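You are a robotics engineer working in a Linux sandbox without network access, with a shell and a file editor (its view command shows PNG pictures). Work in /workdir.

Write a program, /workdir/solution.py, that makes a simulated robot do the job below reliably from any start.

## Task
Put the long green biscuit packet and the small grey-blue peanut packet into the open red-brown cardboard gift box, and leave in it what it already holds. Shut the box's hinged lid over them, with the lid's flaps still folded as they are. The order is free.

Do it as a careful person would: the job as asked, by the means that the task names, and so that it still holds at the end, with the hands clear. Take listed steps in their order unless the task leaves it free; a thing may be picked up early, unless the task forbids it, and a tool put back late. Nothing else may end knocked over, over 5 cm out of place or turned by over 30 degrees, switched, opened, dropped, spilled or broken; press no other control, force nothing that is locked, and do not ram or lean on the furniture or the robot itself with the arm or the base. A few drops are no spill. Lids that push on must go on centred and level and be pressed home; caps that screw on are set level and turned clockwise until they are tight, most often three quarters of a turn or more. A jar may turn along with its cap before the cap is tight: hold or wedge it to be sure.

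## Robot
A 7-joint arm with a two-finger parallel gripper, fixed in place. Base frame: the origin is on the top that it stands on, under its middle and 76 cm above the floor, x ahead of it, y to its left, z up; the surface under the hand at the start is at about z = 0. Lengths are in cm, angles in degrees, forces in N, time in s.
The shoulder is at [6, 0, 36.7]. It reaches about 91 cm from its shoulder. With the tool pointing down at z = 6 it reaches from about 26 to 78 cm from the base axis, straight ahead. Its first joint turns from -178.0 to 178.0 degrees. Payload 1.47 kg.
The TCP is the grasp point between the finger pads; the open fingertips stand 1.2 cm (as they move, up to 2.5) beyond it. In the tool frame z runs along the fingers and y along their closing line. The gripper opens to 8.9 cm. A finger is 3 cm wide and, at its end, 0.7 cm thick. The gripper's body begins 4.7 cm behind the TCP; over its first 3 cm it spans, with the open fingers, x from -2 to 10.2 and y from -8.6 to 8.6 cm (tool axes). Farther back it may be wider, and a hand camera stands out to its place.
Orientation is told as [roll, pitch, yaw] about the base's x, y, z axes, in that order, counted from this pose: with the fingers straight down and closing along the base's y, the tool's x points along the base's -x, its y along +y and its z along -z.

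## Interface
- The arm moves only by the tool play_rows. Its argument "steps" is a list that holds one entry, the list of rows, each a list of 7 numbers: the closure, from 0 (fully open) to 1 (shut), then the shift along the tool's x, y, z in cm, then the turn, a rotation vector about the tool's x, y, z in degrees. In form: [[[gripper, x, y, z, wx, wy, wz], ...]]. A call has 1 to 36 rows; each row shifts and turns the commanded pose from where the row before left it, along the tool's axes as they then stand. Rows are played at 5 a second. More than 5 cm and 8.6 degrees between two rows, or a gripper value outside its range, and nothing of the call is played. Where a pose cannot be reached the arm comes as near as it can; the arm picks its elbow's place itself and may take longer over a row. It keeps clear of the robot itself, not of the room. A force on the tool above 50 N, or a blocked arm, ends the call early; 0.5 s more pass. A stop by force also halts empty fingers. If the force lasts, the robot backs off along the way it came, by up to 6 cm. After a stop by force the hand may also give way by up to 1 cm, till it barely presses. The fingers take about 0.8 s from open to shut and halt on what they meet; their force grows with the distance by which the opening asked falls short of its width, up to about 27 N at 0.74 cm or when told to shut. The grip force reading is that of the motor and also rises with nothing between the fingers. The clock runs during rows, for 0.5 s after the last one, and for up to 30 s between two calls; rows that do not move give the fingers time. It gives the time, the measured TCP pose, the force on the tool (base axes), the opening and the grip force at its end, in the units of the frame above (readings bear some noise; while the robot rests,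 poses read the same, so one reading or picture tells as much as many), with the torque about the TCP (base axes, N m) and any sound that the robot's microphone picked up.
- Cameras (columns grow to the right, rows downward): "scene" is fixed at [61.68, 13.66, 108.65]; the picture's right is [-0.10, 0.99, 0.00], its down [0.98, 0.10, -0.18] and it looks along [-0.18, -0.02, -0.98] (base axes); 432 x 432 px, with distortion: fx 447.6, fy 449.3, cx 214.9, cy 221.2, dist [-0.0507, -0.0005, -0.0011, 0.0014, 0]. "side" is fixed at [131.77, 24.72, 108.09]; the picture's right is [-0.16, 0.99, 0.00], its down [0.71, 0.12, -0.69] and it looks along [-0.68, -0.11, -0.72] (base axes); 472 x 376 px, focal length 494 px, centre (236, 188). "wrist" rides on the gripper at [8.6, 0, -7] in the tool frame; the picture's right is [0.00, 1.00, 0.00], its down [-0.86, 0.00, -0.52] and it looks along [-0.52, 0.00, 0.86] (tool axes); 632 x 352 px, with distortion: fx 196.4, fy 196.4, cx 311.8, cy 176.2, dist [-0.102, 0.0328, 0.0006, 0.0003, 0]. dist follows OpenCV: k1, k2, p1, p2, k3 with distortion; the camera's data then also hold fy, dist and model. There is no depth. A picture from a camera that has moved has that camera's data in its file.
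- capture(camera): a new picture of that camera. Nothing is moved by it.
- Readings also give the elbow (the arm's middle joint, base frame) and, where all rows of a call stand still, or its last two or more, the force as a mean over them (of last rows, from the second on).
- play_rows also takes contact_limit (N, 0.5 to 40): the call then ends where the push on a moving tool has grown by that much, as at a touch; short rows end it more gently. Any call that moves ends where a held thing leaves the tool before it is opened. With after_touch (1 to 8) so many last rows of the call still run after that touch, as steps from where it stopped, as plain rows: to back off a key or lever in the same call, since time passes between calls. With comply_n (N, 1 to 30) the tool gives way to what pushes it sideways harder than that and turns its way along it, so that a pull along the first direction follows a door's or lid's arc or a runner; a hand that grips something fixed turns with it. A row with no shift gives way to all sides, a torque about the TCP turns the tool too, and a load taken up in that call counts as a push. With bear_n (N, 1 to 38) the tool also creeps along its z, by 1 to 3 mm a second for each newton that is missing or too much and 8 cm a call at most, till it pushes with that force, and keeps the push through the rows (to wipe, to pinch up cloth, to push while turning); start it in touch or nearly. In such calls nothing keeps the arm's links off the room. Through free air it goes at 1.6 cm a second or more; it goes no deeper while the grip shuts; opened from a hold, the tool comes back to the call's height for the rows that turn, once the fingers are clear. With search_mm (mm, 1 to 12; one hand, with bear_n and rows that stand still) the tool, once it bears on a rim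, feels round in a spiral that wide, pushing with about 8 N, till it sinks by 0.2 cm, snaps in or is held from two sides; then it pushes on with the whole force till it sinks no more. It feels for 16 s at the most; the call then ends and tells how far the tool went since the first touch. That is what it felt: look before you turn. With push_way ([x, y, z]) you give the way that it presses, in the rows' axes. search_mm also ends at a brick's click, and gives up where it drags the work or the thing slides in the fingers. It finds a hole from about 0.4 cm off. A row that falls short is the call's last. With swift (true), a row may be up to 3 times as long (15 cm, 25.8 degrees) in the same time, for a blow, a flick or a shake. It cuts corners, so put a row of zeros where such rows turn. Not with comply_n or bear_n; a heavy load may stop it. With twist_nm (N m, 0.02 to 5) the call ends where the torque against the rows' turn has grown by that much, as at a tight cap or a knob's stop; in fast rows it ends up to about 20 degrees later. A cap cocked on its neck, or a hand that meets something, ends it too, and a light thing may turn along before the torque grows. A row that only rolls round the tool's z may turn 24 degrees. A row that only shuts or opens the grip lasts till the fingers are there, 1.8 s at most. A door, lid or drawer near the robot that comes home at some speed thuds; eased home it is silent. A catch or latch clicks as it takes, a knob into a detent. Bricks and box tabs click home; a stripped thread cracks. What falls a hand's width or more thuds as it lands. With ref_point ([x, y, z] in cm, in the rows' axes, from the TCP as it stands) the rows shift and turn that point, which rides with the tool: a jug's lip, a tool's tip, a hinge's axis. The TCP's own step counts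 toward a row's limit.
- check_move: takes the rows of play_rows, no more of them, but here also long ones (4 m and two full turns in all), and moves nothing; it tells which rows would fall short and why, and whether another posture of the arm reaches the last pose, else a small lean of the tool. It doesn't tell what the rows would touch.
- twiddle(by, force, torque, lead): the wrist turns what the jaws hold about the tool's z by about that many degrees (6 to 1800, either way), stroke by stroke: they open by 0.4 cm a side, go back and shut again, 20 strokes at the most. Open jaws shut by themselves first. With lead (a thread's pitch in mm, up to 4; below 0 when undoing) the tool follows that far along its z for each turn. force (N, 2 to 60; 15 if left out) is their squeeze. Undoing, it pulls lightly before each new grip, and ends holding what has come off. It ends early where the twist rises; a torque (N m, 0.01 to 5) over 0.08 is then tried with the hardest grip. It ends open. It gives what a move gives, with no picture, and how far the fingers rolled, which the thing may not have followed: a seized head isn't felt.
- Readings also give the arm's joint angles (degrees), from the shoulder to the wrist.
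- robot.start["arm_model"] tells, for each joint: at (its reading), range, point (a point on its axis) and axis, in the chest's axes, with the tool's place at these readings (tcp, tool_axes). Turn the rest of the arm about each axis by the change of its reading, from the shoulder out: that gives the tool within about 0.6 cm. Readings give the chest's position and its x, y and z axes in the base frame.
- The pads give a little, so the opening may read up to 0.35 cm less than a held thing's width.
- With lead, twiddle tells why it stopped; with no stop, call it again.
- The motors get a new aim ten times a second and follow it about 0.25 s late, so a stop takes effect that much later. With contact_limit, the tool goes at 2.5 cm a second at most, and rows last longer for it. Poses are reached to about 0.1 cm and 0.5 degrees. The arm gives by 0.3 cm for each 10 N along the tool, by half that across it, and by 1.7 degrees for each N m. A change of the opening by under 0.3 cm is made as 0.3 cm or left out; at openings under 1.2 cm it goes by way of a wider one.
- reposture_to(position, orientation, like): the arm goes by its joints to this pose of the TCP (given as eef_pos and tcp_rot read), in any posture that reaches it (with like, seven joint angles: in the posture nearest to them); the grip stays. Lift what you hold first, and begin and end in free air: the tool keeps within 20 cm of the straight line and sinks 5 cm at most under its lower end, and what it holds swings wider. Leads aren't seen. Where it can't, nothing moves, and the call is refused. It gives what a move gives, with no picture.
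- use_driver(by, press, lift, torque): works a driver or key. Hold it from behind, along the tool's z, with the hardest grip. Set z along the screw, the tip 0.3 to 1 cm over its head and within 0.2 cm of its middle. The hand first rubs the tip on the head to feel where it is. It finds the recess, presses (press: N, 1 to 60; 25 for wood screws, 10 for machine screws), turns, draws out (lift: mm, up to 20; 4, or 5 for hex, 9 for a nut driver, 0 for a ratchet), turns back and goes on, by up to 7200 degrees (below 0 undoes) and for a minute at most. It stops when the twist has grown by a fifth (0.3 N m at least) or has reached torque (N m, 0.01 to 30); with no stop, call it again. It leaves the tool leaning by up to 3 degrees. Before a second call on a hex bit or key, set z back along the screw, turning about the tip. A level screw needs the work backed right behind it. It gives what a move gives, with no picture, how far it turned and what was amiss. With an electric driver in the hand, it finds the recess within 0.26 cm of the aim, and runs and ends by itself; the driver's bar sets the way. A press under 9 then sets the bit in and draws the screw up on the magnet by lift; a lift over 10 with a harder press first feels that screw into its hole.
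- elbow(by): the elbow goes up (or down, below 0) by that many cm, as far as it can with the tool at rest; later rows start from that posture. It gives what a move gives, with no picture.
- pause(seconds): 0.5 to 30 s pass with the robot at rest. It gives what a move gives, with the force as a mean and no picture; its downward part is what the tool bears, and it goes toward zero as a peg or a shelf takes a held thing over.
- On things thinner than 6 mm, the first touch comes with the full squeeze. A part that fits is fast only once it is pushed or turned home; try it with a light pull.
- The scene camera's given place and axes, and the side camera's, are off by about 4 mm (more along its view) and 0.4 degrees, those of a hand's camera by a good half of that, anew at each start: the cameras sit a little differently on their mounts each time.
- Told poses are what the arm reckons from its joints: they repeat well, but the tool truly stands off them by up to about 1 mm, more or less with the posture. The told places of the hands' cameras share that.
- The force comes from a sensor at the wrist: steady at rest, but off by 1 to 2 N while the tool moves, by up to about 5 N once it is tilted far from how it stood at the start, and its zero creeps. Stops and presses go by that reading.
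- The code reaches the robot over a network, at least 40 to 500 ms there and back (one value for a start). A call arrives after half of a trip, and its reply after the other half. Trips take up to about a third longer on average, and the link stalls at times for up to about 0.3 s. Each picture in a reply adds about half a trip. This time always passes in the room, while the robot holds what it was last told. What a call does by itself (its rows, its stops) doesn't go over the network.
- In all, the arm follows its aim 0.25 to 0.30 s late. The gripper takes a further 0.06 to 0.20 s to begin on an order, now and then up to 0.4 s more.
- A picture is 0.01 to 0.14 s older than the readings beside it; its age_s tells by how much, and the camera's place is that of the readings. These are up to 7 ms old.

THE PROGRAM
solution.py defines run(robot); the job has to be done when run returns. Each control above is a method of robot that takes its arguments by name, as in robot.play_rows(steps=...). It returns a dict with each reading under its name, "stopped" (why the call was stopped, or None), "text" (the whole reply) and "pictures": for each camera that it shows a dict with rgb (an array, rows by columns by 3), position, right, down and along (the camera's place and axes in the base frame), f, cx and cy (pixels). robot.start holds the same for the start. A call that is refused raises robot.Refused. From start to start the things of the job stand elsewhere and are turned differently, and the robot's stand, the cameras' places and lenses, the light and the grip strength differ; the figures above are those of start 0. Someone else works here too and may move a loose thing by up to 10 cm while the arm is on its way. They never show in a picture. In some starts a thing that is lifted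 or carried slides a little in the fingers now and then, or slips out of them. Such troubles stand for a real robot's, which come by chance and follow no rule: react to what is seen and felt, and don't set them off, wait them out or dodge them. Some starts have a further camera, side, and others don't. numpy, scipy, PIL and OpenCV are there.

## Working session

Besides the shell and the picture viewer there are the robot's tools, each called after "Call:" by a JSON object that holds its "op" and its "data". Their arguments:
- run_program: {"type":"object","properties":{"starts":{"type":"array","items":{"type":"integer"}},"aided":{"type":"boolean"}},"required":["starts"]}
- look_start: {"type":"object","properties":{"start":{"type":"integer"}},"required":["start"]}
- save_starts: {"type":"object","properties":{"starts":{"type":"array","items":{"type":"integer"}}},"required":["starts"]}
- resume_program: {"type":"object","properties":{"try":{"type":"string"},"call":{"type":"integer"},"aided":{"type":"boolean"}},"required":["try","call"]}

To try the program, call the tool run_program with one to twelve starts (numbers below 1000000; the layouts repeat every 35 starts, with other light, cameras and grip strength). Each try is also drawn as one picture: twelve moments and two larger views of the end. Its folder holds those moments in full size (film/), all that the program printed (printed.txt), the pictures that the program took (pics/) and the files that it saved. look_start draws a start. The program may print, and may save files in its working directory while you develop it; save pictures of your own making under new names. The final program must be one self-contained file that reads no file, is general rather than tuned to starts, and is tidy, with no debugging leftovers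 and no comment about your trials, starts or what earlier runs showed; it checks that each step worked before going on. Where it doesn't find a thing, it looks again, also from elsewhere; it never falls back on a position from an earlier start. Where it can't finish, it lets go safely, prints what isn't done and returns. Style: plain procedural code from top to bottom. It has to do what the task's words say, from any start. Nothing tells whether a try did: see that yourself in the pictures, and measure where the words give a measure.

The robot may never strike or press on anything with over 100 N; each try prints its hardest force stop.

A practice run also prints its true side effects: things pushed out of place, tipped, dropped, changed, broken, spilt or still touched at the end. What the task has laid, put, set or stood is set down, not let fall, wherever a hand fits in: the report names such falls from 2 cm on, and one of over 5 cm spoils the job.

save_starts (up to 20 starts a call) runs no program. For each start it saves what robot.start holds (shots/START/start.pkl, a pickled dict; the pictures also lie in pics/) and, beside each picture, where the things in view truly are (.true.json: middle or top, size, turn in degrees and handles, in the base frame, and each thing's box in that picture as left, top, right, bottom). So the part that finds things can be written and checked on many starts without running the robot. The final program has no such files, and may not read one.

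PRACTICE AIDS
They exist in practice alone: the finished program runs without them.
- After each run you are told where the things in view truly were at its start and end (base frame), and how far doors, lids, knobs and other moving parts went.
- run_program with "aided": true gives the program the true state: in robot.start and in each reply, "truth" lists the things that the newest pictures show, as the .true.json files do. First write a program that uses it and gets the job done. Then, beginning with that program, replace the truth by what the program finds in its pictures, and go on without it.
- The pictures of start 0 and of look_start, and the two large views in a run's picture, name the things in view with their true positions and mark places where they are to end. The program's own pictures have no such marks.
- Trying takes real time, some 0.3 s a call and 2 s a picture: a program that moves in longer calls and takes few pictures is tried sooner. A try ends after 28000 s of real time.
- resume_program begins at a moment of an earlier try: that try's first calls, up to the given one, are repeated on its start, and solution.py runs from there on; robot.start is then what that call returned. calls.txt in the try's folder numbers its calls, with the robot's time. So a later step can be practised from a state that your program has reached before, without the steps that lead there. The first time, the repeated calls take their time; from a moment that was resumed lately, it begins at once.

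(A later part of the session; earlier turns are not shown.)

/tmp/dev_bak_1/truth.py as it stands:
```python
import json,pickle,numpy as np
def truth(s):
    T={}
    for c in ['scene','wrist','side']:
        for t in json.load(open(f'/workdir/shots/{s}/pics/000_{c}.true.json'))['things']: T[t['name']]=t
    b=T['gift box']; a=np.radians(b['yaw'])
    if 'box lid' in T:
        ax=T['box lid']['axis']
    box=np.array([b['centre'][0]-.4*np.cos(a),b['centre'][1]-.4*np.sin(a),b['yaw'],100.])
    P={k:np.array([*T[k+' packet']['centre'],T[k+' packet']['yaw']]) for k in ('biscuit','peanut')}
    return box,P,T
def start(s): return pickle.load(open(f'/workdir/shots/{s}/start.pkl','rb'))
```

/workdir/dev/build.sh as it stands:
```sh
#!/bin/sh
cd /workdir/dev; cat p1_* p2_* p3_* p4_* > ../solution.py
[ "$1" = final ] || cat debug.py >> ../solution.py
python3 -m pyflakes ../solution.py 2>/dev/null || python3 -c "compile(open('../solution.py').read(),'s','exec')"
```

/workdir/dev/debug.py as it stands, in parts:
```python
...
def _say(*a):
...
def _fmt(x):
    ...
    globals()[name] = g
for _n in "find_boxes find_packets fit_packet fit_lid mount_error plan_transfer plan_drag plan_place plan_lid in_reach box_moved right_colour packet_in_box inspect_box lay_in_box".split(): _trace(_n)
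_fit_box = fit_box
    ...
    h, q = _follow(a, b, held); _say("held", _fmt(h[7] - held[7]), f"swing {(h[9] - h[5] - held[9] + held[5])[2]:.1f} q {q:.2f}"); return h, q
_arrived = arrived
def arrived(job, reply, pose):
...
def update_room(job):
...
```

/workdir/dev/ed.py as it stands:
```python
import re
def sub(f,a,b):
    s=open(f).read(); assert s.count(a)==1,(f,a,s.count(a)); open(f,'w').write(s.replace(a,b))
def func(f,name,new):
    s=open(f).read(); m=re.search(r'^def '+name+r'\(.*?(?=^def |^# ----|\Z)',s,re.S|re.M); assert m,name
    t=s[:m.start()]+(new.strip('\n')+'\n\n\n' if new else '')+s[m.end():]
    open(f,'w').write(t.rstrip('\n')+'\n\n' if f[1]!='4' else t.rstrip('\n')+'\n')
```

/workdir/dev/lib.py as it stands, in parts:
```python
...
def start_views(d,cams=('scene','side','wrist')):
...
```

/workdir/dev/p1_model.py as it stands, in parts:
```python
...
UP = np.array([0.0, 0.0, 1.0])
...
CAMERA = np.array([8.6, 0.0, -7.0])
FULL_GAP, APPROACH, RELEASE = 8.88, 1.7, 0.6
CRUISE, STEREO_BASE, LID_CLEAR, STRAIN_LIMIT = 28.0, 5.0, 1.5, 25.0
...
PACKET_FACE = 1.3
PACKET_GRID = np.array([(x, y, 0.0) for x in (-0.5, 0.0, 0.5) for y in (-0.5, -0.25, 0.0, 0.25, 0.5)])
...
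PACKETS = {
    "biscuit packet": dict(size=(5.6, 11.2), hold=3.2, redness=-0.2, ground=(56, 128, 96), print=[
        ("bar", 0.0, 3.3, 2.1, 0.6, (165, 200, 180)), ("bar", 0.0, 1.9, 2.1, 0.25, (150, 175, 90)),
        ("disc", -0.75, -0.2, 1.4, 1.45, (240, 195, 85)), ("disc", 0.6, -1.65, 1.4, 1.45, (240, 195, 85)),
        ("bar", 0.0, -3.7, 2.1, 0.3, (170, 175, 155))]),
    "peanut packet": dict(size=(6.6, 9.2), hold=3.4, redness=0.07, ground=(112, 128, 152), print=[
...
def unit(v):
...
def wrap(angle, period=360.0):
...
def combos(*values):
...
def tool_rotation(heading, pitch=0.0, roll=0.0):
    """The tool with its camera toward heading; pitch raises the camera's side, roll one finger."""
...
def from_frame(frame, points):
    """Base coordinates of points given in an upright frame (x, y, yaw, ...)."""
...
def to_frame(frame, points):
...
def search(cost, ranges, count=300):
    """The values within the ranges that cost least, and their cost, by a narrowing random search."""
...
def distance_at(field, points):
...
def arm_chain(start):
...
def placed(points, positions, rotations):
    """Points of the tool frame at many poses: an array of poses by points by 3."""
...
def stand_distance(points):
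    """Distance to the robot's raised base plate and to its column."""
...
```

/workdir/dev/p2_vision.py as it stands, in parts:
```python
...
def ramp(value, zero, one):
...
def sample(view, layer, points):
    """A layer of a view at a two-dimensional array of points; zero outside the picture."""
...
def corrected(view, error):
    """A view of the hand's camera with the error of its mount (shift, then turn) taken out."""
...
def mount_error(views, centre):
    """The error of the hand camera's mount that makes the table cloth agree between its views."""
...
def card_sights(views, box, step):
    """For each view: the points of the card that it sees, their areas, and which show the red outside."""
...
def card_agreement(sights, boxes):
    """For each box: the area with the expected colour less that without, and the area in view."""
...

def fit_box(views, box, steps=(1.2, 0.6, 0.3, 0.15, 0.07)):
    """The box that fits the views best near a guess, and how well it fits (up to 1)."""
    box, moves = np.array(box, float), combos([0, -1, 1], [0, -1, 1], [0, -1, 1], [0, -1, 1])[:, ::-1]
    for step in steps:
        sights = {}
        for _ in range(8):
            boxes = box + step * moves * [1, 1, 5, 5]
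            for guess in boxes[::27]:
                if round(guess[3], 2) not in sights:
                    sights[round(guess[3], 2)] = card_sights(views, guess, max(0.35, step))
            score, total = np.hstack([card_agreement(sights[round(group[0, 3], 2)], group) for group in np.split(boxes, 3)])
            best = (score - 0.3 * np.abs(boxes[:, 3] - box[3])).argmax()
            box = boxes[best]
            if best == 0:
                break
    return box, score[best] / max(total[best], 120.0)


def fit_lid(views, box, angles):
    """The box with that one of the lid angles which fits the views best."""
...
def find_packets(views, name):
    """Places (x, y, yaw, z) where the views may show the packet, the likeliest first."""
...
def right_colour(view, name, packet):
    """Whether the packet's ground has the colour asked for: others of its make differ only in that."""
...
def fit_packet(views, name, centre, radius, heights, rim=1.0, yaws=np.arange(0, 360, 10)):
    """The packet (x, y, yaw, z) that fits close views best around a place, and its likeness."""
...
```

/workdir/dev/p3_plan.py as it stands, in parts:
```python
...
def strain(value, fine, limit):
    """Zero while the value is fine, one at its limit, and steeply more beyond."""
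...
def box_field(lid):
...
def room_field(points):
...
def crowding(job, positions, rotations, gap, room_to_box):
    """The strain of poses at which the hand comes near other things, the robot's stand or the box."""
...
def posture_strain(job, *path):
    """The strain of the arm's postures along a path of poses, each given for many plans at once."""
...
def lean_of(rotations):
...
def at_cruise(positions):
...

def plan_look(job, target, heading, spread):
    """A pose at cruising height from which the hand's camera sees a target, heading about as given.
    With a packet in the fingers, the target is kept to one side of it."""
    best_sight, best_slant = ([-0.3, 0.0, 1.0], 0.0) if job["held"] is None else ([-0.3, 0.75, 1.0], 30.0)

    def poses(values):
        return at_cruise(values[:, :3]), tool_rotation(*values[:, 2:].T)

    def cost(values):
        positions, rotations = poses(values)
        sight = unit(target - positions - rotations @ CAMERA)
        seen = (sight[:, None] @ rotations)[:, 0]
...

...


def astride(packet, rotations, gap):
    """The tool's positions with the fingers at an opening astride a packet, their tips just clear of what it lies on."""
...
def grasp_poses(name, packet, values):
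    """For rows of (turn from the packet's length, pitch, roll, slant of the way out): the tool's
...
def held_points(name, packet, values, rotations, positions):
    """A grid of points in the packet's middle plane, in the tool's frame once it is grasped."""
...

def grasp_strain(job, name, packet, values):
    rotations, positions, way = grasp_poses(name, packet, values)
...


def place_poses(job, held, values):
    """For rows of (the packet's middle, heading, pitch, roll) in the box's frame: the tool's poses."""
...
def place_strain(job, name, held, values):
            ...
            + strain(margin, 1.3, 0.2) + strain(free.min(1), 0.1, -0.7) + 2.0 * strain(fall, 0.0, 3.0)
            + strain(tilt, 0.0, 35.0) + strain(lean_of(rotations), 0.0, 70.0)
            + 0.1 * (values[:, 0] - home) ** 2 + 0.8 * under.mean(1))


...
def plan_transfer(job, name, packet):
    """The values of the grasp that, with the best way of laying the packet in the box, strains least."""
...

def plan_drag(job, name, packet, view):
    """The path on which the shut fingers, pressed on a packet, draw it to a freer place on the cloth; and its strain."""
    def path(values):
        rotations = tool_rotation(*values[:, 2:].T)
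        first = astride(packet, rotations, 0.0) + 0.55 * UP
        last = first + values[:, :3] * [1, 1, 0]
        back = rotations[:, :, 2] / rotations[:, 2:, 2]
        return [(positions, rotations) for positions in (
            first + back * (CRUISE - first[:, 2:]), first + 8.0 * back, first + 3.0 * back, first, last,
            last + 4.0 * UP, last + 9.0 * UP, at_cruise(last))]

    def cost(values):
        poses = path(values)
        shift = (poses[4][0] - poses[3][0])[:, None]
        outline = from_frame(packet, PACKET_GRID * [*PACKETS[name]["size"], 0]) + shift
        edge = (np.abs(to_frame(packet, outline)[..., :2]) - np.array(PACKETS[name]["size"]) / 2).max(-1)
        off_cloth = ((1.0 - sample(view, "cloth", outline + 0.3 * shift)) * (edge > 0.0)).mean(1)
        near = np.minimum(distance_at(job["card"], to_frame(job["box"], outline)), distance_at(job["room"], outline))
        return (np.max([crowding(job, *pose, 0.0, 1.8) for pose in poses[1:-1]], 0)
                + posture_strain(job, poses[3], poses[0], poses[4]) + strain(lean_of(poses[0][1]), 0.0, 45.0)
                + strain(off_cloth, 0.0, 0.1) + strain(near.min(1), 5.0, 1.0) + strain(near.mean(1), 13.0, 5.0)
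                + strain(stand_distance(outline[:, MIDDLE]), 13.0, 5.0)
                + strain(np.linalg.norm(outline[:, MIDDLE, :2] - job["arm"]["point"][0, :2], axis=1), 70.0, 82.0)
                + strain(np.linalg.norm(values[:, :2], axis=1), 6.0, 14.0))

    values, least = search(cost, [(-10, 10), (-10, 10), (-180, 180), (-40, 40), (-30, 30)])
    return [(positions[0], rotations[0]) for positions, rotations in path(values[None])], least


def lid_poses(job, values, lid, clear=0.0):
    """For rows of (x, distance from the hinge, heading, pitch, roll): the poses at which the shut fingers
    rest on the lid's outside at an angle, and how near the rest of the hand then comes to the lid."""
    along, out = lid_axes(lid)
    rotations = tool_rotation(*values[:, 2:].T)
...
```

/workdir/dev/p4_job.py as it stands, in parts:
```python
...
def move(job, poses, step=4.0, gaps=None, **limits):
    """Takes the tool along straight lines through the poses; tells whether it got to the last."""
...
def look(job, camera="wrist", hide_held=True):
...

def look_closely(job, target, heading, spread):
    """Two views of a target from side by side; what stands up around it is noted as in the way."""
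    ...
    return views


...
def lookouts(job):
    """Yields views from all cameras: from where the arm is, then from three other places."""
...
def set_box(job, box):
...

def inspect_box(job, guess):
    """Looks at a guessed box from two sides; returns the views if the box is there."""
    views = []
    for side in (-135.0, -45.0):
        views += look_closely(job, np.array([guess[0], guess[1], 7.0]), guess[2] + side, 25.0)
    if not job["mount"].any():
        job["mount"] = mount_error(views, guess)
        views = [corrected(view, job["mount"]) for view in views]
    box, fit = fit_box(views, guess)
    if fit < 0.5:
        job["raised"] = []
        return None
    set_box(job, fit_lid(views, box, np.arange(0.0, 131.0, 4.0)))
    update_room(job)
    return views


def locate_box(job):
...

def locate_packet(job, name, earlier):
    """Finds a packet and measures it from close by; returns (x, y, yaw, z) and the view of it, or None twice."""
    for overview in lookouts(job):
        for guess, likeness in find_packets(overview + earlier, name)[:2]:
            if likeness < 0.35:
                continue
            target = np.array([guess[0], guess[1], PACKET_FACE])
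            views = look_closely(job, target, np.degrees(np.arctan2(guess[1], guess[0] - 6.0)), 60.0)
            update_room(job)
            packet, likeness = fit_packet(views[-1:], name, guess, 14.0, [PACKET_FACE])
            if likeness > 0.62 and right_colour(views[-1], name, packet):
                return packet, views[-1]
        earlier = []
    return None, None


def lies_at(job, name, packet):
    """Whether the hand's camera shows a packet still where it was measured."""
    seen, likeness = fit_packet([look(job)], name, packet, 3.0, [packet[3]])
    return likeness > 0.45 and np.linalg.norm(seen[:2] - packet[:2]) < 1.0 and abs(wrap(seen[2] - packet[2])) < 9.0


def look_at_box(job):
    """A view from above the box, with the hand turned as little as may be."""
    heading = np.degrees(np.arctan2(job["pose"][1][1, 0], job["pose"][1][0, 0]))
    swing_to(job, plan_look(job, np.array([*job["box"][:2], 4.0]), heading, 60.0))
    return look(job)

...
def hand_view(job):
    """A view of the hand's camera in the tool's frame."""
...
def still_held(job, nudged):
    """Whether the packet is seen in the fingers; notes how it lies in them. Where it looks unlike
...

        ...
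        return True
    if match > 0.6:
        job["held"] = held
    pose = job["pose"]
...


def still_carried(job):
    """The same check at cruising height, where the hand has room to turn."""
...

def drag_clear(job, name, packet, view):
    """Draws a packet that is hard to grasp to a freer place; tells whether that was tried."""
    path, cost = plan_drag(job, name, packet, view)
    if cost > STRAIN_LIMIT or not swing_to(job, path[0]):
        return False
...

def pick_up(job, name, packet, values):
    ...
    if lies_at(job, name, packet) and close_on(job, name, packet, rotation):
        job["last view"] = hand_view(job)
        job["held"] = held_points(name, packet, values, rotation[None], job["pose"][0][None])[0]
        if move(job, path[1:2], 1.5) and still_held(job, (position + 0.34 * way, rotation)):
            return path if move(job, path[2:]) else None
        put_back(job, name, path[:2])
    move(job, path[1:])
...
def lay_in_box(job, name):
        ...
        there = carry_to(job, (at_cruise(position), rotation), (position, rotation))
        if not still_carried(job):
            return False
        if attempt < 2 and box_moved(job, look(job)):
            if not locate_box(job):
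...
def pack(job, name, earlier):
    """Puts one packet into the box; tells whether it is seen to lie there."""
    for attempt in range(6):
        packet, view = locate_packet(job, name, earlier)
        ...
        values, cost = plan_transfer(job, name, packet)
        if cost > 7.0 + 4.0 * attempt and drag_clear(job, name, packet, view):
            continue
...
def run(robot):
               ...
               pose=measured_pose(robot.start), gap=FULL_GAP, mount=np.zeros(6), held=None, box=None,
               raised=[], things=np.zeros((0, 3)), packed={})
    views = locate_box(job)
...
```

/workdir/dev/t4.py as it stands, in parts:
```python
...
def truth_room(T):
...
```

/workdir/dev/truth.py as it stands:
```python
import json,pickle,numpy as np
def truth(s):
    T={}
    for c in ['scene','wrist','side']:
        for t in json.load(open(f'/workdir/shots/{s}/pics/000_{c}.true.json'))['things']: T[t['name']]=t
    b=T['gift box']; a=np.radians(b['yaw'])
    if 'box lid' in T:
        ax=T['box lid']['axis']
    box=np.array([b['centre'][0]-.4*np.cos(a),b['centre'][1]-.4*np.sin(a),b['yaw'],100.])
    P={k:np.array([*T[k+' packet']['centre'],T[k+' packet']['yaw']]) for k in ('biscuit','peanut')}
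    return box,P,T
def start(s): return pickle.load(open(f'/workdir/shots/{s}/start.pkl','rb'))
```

View /tmp/m.png

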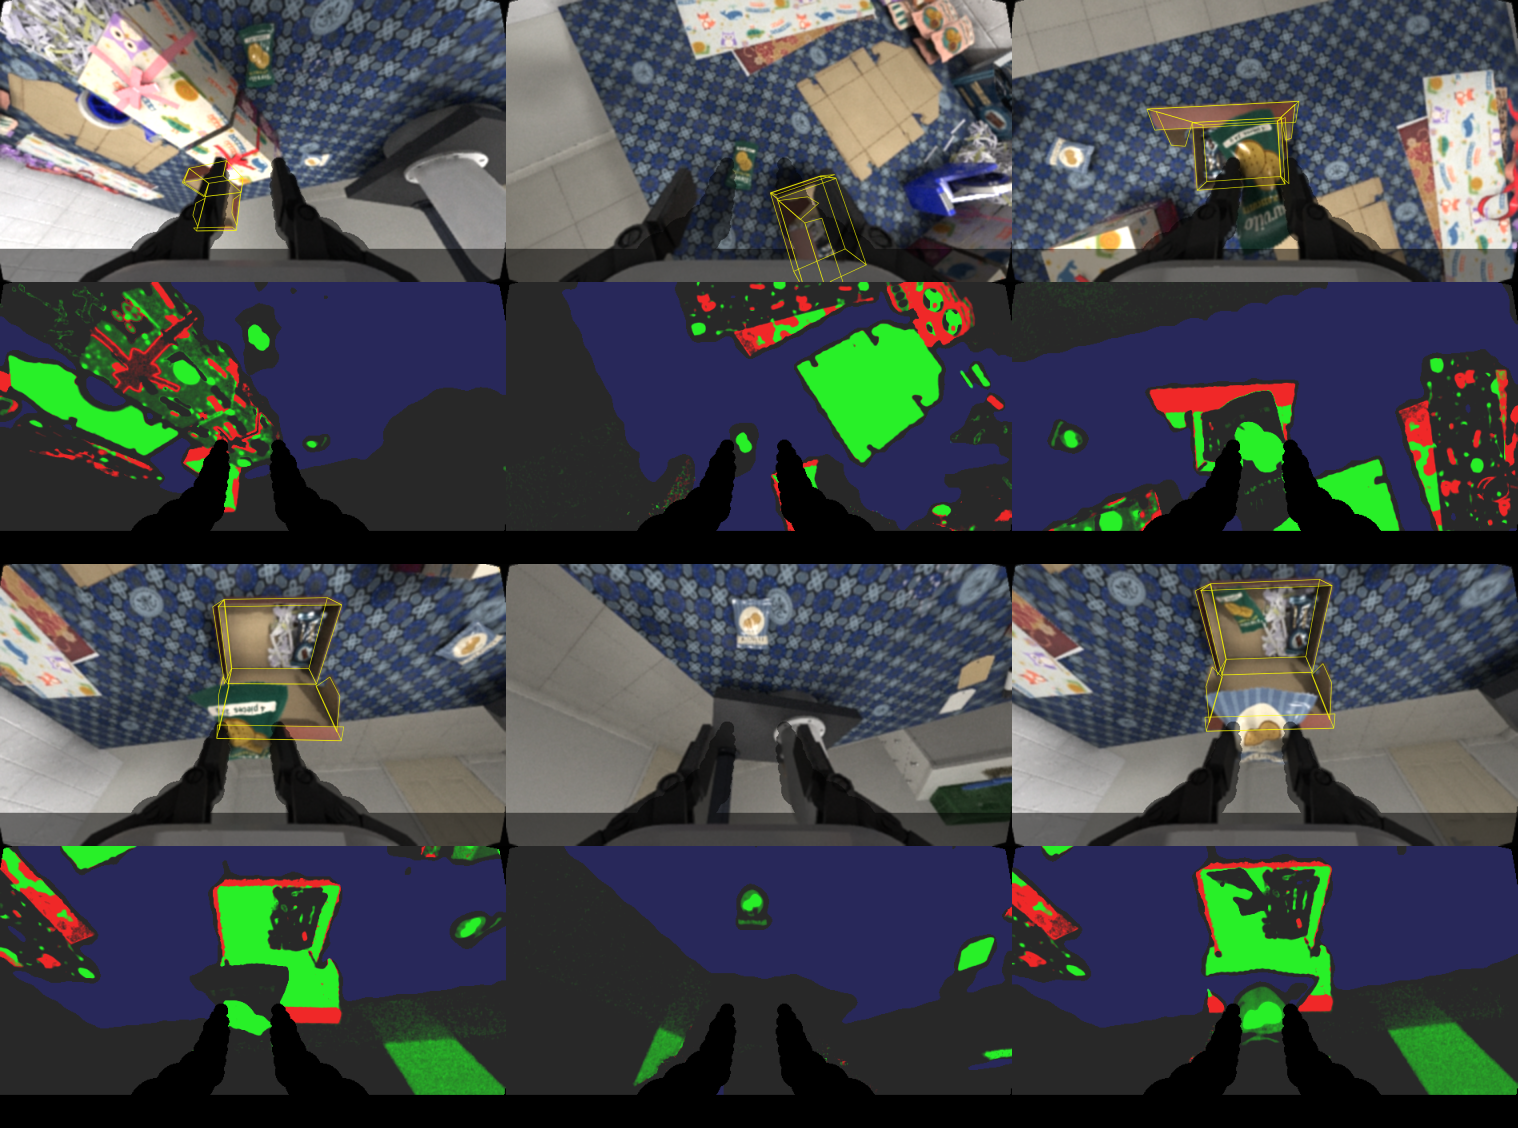

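```bash
cd /workdir/dev; cat > /tmp/e.py <<'EOF'
import sys; sys.path.insert(0,'/workdir/dev')
from ed import *
func('p2_vision.py','fit_box','''
def fit_box(views, box, steps=(1.2, 0.6, 0.3, 0.15, 0.07)):
    """The box that fits the views best near a guess, and how well it fits (up to 1)."""
    box, moves = np.array(box, float), combos([0, -1, 1], [0, -1, 1], [0, -5, 5], [0])
    for step in steps:
        for _ in range(8):
            groups = [box + step * (moves + [0, 0, 0, swing]) for swing in (0, -5, 5)]
            score, total = np.hstack([card_agreement(card_sights(views, group[0], max(0.35, step)), group)
                                      for group in groups])
            boxes = np.vstack(groups)
            best = (score - 0.3 * np.abs(boxes[:, 3] - box[3])).argmax()
            box = boxes[best]
            if best == 0:
                break
    return box, score[best] / max(total[best], 120.0)
''')
func('p3_plan.py','plan_look','''
def plan_look(job, target, heading, spread, clear_line=False):
    """A pose at cruising height from which the hand's camera sees a target, heading about as given.
    With a packet in the fingers, the target is kept to one side of it."""
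    best_sight, best_slant = ([-0.3, 0.0, 1.0], 0.0) if job["held"] is None else ([-0.3, 0.75, 1.0], 30.0)

    def poses(values):
        return at_cruise(values[:, :3]), tool_rotation(*values[:, 2:].T)

    def blocked(sight):
        line = target + np.arange(5.0, 21.0, 2.0)[:, None, None] * sight / sight[:, 2:]
        room = np.minimum(distance_at(job["card"], to_frame(job["box"], line)), distance_at(job["room"], line))
        return 2.0 * ramp(np.minimum(room, stand_distance(line)), 6.0, 0.0).max(0)

    def cost(values):
        positions, rotations = poses(values)
        sight = unit(target - positions - rotations @ CAMERA)
        seen = (sight[:, None] @ rotations)[:, 0]
        aside = np.degrees(np.arccos(np.c_[seen[:, 0], np.abs(seen[:, 1]), seen[:, 2]] @ unit(np.array(best_sight))))
        slant = np.degrees(np.arccos(-sight[:, 2]))
        sideways = STEREO_BASE * rotations[:, :, 1] * [1, 1, 0]
        return (strain(aside, 0.0, 30.0) + strain(slant, best_slant, best_slant + 40.0)
                + strain(lean_of(rotations), 0.0, 70.0) + 0.3 * ((values[:, 2] - heading) / spread) ** 2
                + strain(stand_distance(positions), 16.0, 10.0) + (blocked(sight) if clear_line else 0.0)
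                + posture_strain(job, (positions, rotations), (positions + sideways, rotations)))

    ranges = [(target[0] - 28, target[0] + 28), (target[1] - 28, target[1] + 28),
              (heading - spread, heading + spread), (-25, 35), (-20, 20)]
    positions, rotations = poses(search(cost, ranges, 150)[0][None])
    return positions[0], rotations[0]
''')
func('p3_plan.py','grasp_strain','''
def grasp_strain(job, name, packet, values, shift=0.0):
    """The strain of grasps of a packet, as it lies or after it has been shifted."""
    rotations, positions, way = grasp_poses(name, packet, values)
    gap = PACKETS[name]["size"][0] + APPROACH
    lowest = astride(packet, rotations, gap) + shift
    crowd = np.max([crowding(job, lowest + share * way, rotations, gap, 2.0) for share in (0.0, 0.12, 0.3, 0.5)], 0)
    outline = from_frame(packet, PACKET_GRID * [*PACKETS[name]["size"], 0])
    lifted = outline[:, None, None] + shift + np.array([0.35, 0.5, 0.65])[:, None, None] * way
    crowd += strain(distance_at(job["card"], to_frame(job["box"], lifted)).min((0, 1)), 2.5, 0.5)
    return (crowd + posture_strain(job, (lowest, rotations), (positions + shift + way, rotations))
            + strain(np.abs(wrap(values[:, 0], 180.0)), 0.0, 15.0) + strain(values[:, 1], 0.0, 28.0)
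            + strain(values[:, 1], 0.0, -25.0) + strain(np.abs(values[:, 2]), 0.0, 6.0) + 0.2 * values[:, 3] ** 2)
''')
sub('p3_plan.py','strain(tilt, 0.0, 35.0)','strain(tilt, 0.0, 42.0)')
func('p3_plan.py','plan_drag','''
def plan_drag(job, name, packet, view):
    """The path on which the shut fingers, pressed on a packet, draw it over the cloth to where it is
    easier to grasp; the strain of that path, and the strain of the grasp afterwards."""
    def path(values):
        rotations = tool_rotation(*values[:, 2:5].T)
        first = astride(packet, rotations, 0.0) + 0.55 * UP
        last = first + values[:, :3] * [1, 1, 0]
        back = rotations[:, :, 2] / rotations[:, 2:, 2]
        return [(positions, rotations) for positions in (
            first + back * (CRUISE - first[:, 2:]), first + 8.0 * back, first + 3.0 * back, first, last,
            last + 4.0 * UP, last + 9.0 * UP, at_cruise(last))]

    def afterwards(values):
        grasps = np.c_[180.0 * values[:, 5].round(), values[:, 6], np.zeros((len(values), 2))]
        return grasp_strain(job, name, packet, grasps, values[:, :3] * [0.8, 0.8, 0])

    def cost(values):
        poses = path(values)
        shift = (poses[4][0] - poses[3][0])[:, None]
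        outline = from_frame(packet, PACKET_GRID * [*PACKETS[name]["size"], 0]) + shift
        edge = (np.abs(to_frame(packet, outline)[..., :2]) - np.array(PACKETS[name]["size"]) / 2).max(-1)
        off_cloth = ((1.0 - sample(view, "cloth", outline + 0.3 * shift)) * (edge > 0.0)).mean(1)
        near = np.minimum(distance_at(job["card"], to_frame(job["box"], outline)), distance_at(job["room"], outline))
        return (np.max([crowding(job, *pose, 0.0, 2.0) for pose in poses[1:-1]], 0)
                + posture_strain(job, poses[3], poses[0], poses[4]) + strain(lean_of(poses[0][1]), 0.0, 50.0)
                + strain(off_cloth, 0.0, 0.1) + strain(near.min(1), 5.0, 1.0)
                + 0.5 * strain(np.linalg.norm(values[:, :2], axis=1), 5.0, 14.0))

    values = search(lambda values: cost(values) + np.minimum(afterwards(values), 30.0),
                    [(-12, 12), (-12, 12), (-180, 180), (-40, 45), (-30, 30), (0, 1), (-36, 40)], 400)[0][None]
    return [(positions[0], rotations[0]) for positions, rotations in path(values)], cost(values)[0], afterwards(values)[0]
''')
sub('p4_job.py','''def look_closely(job, target, heading, spread):''','''def look_closely(job, target, heading, spread, clear_line=False):''')
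sub('p4_job.py','''plan_look(job, target, heading, spread)
''','''plan_look(job, target, heading, spread, clear_line)
''')
func('p4_job.py','inspect_box','''
def inspect_box(job, guess):
    """Looks at a guessed box from two sides; returns the views if the box is there."""
    views = []
    for side in (-135.0, -45.0):
        views += look_closely(job, np.array([guess[0], guess[1], 7.0]), guess[2] + side, 25.0)
    if not job["mount"].any():
        job["mount"] = mount_error(views, guess)
        views = [corrected(view, job["mount"]) for view in views]
    box, fit = fit_box(views, fit_lid(views, guess, np.arange(0.0, 131.0, 10.0)))
    if fit < 0.55:
        job["raised"] = []
        return None
    set_box(job, box)
    update_room(job)
    return views
''')
func('p4_job.py','locate_packet','''
def locate_packet(job, name, earlier):
    """Finds a packet and measures it from close by; returns (x, y, yaw, z) and the view of it, or None twice."""
    for overview, side in zip(lookouts(job), (0.0, 90.0, -90.0, 0.0)):
        for guess, likeness in find_packets(overview + earlier, name)[:2]:
            if likeness < 0.35:
                continue
            bearing = np.degrees(np.arctan2(guess[1], guess[0] - 6.0))
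            views = look_closely(job, np.r_[guess[:2], PACKET_FACE], bearing + side, 60.0, True)
            update_room(job)
            fits = [(*fit_packet([view], name, guess, 14.0, [PACKET_FACE]), view) for view in views]
            packet, likeness, view = max(fits, key=lambda fit: fit[1])
            if likeness > 0.62 and right_colour(view, name, packet):
                return packet, view
        earlier = []
    return None, None
''')
func('p4_job.py','lies_at','''
def lies_at(job, name, packet):
    """Whether the hand's camera shows a packet still where it was measured.
    A place that has been measured twice in a row is not doubted again."""
    if job["doubted"] is not None and np.linalg.norm(job["doubted"] - packet[:2]) < 0.8:
        return True
    seen, likeness = fit_packet([look(job)], name, packet, 3.0, [packet[3]], yaws=packet[2] + np.arange(-20, 21, 10))
    there = likeness > 0.42 and np.linalg.norm(seen[:2] - packet[:2]) < 1.2 and abs(wrap(seen[2] - packet[2])) < 13.0
    job["doubted"] = None if there else packet[:2]
    return there
''')
sub('p4_job.py','raised=[], things=np.zeros((0, 3)), packed={})','raised=[], things=np.zeros((0, 3)), packed={}, doubted=None)')
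sub('p4_job.py','''def drag_clear(job, name, packet, view):''','''def drag_clear(job, name, packet, view, awkward):''')
sub('p4_job.py','''    path, cost = plan_drag(job, name, packet, view)
    if cost > STRAIN_LIMIT or not''','''    path, cost, afterwards = plan_drag(job, name, packet, view)
    if cost > min(2.0 + awkward, STRAIN_LIMIT) or afterwards > 0.8 * awkward or not''')
sub('p4_job.py','''        if cost > 7.0 + 4.0 * attempt and drag_clear(job, name, packet, view):''','''        awkward = grasp_strain(job, name, packet, values[None, :4])[0]
        if awkward > 1.2 + 0.6 * attempt and drag_clear(job, name, packet, view, awkward):''')
sub('p4_job.py','for attempt in range(6):','for attempt in range(8):')
sub('p4_job.py','''    if match > 0.6:
        job["held"] = held''','''    job["askew"] |= match < 0.45
    if match > 0.6:
        job["held"] = held''')
sub('p4_job.py','''        job["last view"] = hand_view(job)
''','''        job["last view"], job["askew"] = hand_view(job), False
''')
sub('p4_job.py','''        if move(job, path[1:2], 1.5) and still_held(job, (position + 0.34 * way, rotation)):
            return path if move(job, path[2:]) else None
''','''        if move(job, path[1:2], 1.5) and still_held(job, (position + 0.34 * way, rotation)) and not job["askew"]:
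            move(job, path[2:])
            return path
''')
sub('p4_job.py','''        if not still_carried(job):
            return False
        if attempt''','''        if not still_carried(job) or job["askew"]:
            return False
        if attempt''')
sub('debug.py','inspect_box lay_in_box','inspect_box lay_in_box lies_at')
sub('debug.py','''_arrived = arrived''','''_drag = drag_clear
def drag_clear(job, name, packet, view, awkward):
    _say("awkward", _fmt(awkward)); r = _drag(job, name, packet, view, awkward); print("drag", name, job["reply"]["time_s"], r); return r
_arrived = arrived''')
EOF
python3 /tmp/e.py; cat t9.py; ./build.sh
```

```text
from lib import *
exec(open('t4.py').read().split('card=box_field')[0].split('import time')[1])
box,P,T=truth(20); job=dict(arm=arm_chain(start(20)),box=box,card=box_field(100.),room=room_field(truth_room(T)),packed={},held=None)
v=wview('../runs/009_start20/pics/089_wrist.png',6.2); pk=np.array([11,-17.65,266,1.3])
path,c=plan_drag(job,'peanut packet',pk,v); print(c,[p[0] for p in path],Rotation.from_matrix(path[0][1]@TOOL_DOWN).as_euler('xyz',degrees=True))
pk[:2]+=(path[4][0]-path[3][0])[:2]; print(plan_transfer(job,'peanut packet',pk))
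cv2.imwrite('/tmp/m.png',np.hstack([v['rgb'][...,::-1],np.dstack([v['cloth']*255]*3).astype('u1')]))
```

```bash
cd /workdir/dev; cat > t9.py <<'EOF'
from lib import *
exec(open('t4.py').read().split('card=box_field')[0].split('import time')[1])
card=box_field(100.)
for s in map(int,sys.argv[1:]):
    box,P,T=truth(s); job=dict(arm=arm_chain(start(s)),box=box,card=card,room=room_field(truth_room(T)),packed={},held=None)
    V=start_views(start(s),('scene','side')); o=''
    for n in ('biscuit','peanut'):
        name=n+' packet'; pk=np.array([*P[n][:2],P[n][3],1.3])
        for attempt in range(3):
            v,c=plan_transfer(job,name,pk); g=v[None,:4]; gs=grasp_strain(job,name,pk,g)[0]
            o+=f' {n[0]} {c:.1f} g{gs:.1f} ({wrap(v[0],180):.0f} {v[1]:.0f} {v[2]:.0f})'
            if gs<=1.2+.6*attempt: break
            view=dict(V[0],cloth=np.maximum(V[0]['cloth'],1-V[0]['valid']))
            path,dc,after=plan_drag(job,name,pk,view); sh=(path[4][0]-path[3][0])[:2]
            ok=not(dc>min(2+gs,25) or after>.8*gs)
            o+=f' DRAG{sh.round(0)} lean {lean_of(path[0][1][None])[0]:.0f} c{dc:.1f} a{after:.1f} {"" if ok else "NO"}'
            if not ok: break
            pk[:2]+=.85*sh
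        held=held_points(name,pk,g,*grasp_poses(name,pk,g)[:2]); pts=to_frame(box,placed(held,*place_poses(job,held,v[None,4:])))[0]
        ax=pts[9]-pts[5]; nrm=unit(np.cross(ax,pts[12]-pts[2])); o+=f' t{np.degrees(np.arccos(abs(nrm[2]))):.0f} |'
        job['packed'][name]=np.array([*pts[7,:2],np.degrees(np.arctan2(ax[1],ax[0]))-90,1.3])
    print(s,o,flush=True)
EOF
export OMP_NUM_THREADS=1 OPENBLAS_NUM_THREADS=1; (python3 t9.py $(seq 0 2 34) > /tmp/a.txt &  python3 t9.py $(seq 1 2 33) > /tmp/b.txt; wait); cat /tmp/a.txt /tmp/b.txt | sort -n
```

```text
0  b 1.1 g0.3 (1 -9 0) t6 | p 1.7 g0.1 (-1 1 0) t6 |
1  b 1.6 g0.8 (7 17 -2) t17 | p 2.1 g0.7 (0 -7 0) t3 |
2  b 0.9 g0.1 (2 -5 1) t2 | p 1.8 g0.4 (2 -8 -0) t2 |
3  b 2.9 g0.5 (1 14 1) t15 | p 4.0 g2.4 (-11 24 2) DRAG[ 5. -7.] lean 23 c0.3 a0.4  p 2.8 g0.4 (-1 -0 -1) t25 |
4  b 1.3 g0.1 (-1 4 1) t14 | p 1.8 g0.4 (-0 -9 1) t5 |
5  b 1.0 g0.1 (-1 -5 -1) t1 | p 1.8 g0.3 (-0 -8 -1) t7 |
6  b 0.8 g0.1 (-1 6 -1) t7 | p 1.6 g0.2 (0 -6 1) t0 |
7  b 4.0 g2.7 (7 29 -5) DRAG[-5. -6.] lean 27 c0.6 a0.2  b 0.9 g0.3 (-2 11 -1) t12 | p 1.8 g0.4 (-1 -3 -0) t1 |
8  b 0.9 g0.0 (-1 4 0) t4 | p 2.3 g0.8 (-0 -15 0) t6 |
9  b 1.1 g0.5 (1 -15 1) t8 | p 2.5 g1.1 (-5 -14 -1) t3 |
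10  b 1.5 g0.9 (0 -4 5) t7 | p 1.8 g0.4 (0 -5 -0) t0 |
11  b 1.1 g0.1 (-0 -5 -0) t4 | p 1.9 g0.3 (1 -1 -1) t3 |
12  b 1.1 g0.0 (0 -4 -0) t1 | p 1.8 g0.3 (0 -3 -0) t9 |
13  b 1.1 g0.0 (-0 -2 -1) t3 | p 1.9 g0.3 (-0 -3 1) t2 |
14  b 2.4 g1.1 (-0 -23 -2) t13 | p 1.9 g0.4 (-1 -7 0) t6 |
15  b 0.9 g0.1 (-1 -4 -1) t4 | p 1.7 g0.4 (0 -9 -0) t2 |
16  b 1.6 g0.6 (2 19 -2) t20 | p 1.5 g0.1 (-1 -4 -1) t3 |
17  b 3.9 g3.2 (-13 -21 -3) DRAG[ 1. 11.] lean 14 c0.3 a0.1  b 0.7 g0.1 (-0 -5 1) t4 | p 1.9 g0.4 (1 -3 0) t3 |
18  b 0.9 g0.2 (1 8 -1) t10 | p 1.5 g0.0 (0 -3 -0) t4 |
19  b 0.8 g0.1 (-1 -6 0) t4 | p 4.8 g3.3 (-14 -21 -5) DRAG[ 1. -7.] lean 22 c0.2 a0.4  p 1.8 g0.4 (-0 -5 -0) t3 |
20  b 1.0 g0.1 (-2 -3 0) t2 | p 17.5 g15.5 (-15 28 3) DRAG[ 4. -8.] lean 24 c0.3 a0.4  p 2.1 g0.4 (-2 -5 -0) t6 |
21  b 13.5 g11.6 (6 38 -1) DRAG[-12.   3.] lean 37 c1.2 a0.8  b 1.5 g0.8 (1 -19 2) t4 | p 1.8 g0.5 (-0 -7 -0) t1 |
22  b 0.8 g0.0 (-1 3 -0) t5 | p 2.2 g0.8 (5 -14 0) t9 |
23  b 6.3 g5.3 (15 30 -6) DRAG[-11.   3.] lean 20 c0.6 a0.1  b 1.2 g0.2 (3 -10 -0) t8 | p 2.0 g0.6 (-0 -13 -0) t5 |
24  b 1.0 g0.3 (-2 10 2) t13 | p 3.6 g2.2 (-13 -13 -0) DRAG[2. 5.] lean 19 c0.1 a0.3  p 1.8 g0.4 (-0 -9 -0) t1 |
25  b 0.8 g0.0 (-1 -4 -1) t1 | p 1.6 g0.3 (-1 -8 -0) t2 |
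26  b 7.6 g5.7 (8 32 -4) DRAG[-9. -1.] lean 30 c0.9 a0.2  b 2.8 g0.4 (-2 -15 1) t17 | p 2.6 g0.4 (-0 -7 1) t17 |
27  b 2.0 g0.9 (-0 24 -0) t22 | p 2.7 g1.2 (7 -12 1) t10 |
28  b 3.9 g2.6 (-12 27 3) DRAG[-7.  6.] lean 28 c0.6 a0.2  b 1.0 g0.2 (1 10 1) t14 | p 2.6 g1.2 (6 -15 1) DRAG[2. 5.] lean 26 c0.3 a0.5  p 1.9 g0.5 (0 -10 -1) t2 |
29  b 0.9 g0.1 (-0 -8 -0) t3 | p 6.0 g3.6 (3 24 -2) DRAG[-3. 12.] lean 49 c2.8 a17.9 NO t18 |
30  b 0.7 g0.0 (-1 5 -1) t6 | p 3.0 g1.6 (-4 -21 -1) DRAG[ 5. -6.] lean 26 c0.5 a0.4  p 1.8 g0.4 (0 -6 -0) t1 |
31  b 0.9 g0.1 (-0 -6 1) t5 | p 1.7 g0.3 (2 -9 -0) t4 |
32  b 0.7 g0.1 (2 -5 -0) t2 | p 1.9 g0.5 (-1 -5 1) t3 |
33  b 0.9 g0.1 (3 5 -1) t6 | p 1.9 g0.3 (1 -6 -0) t1 |
34  b 0.7 g0.1 (0 -5 1) t2 | p 2.3 g0.9 (-3 -11 -2) t0 |
```

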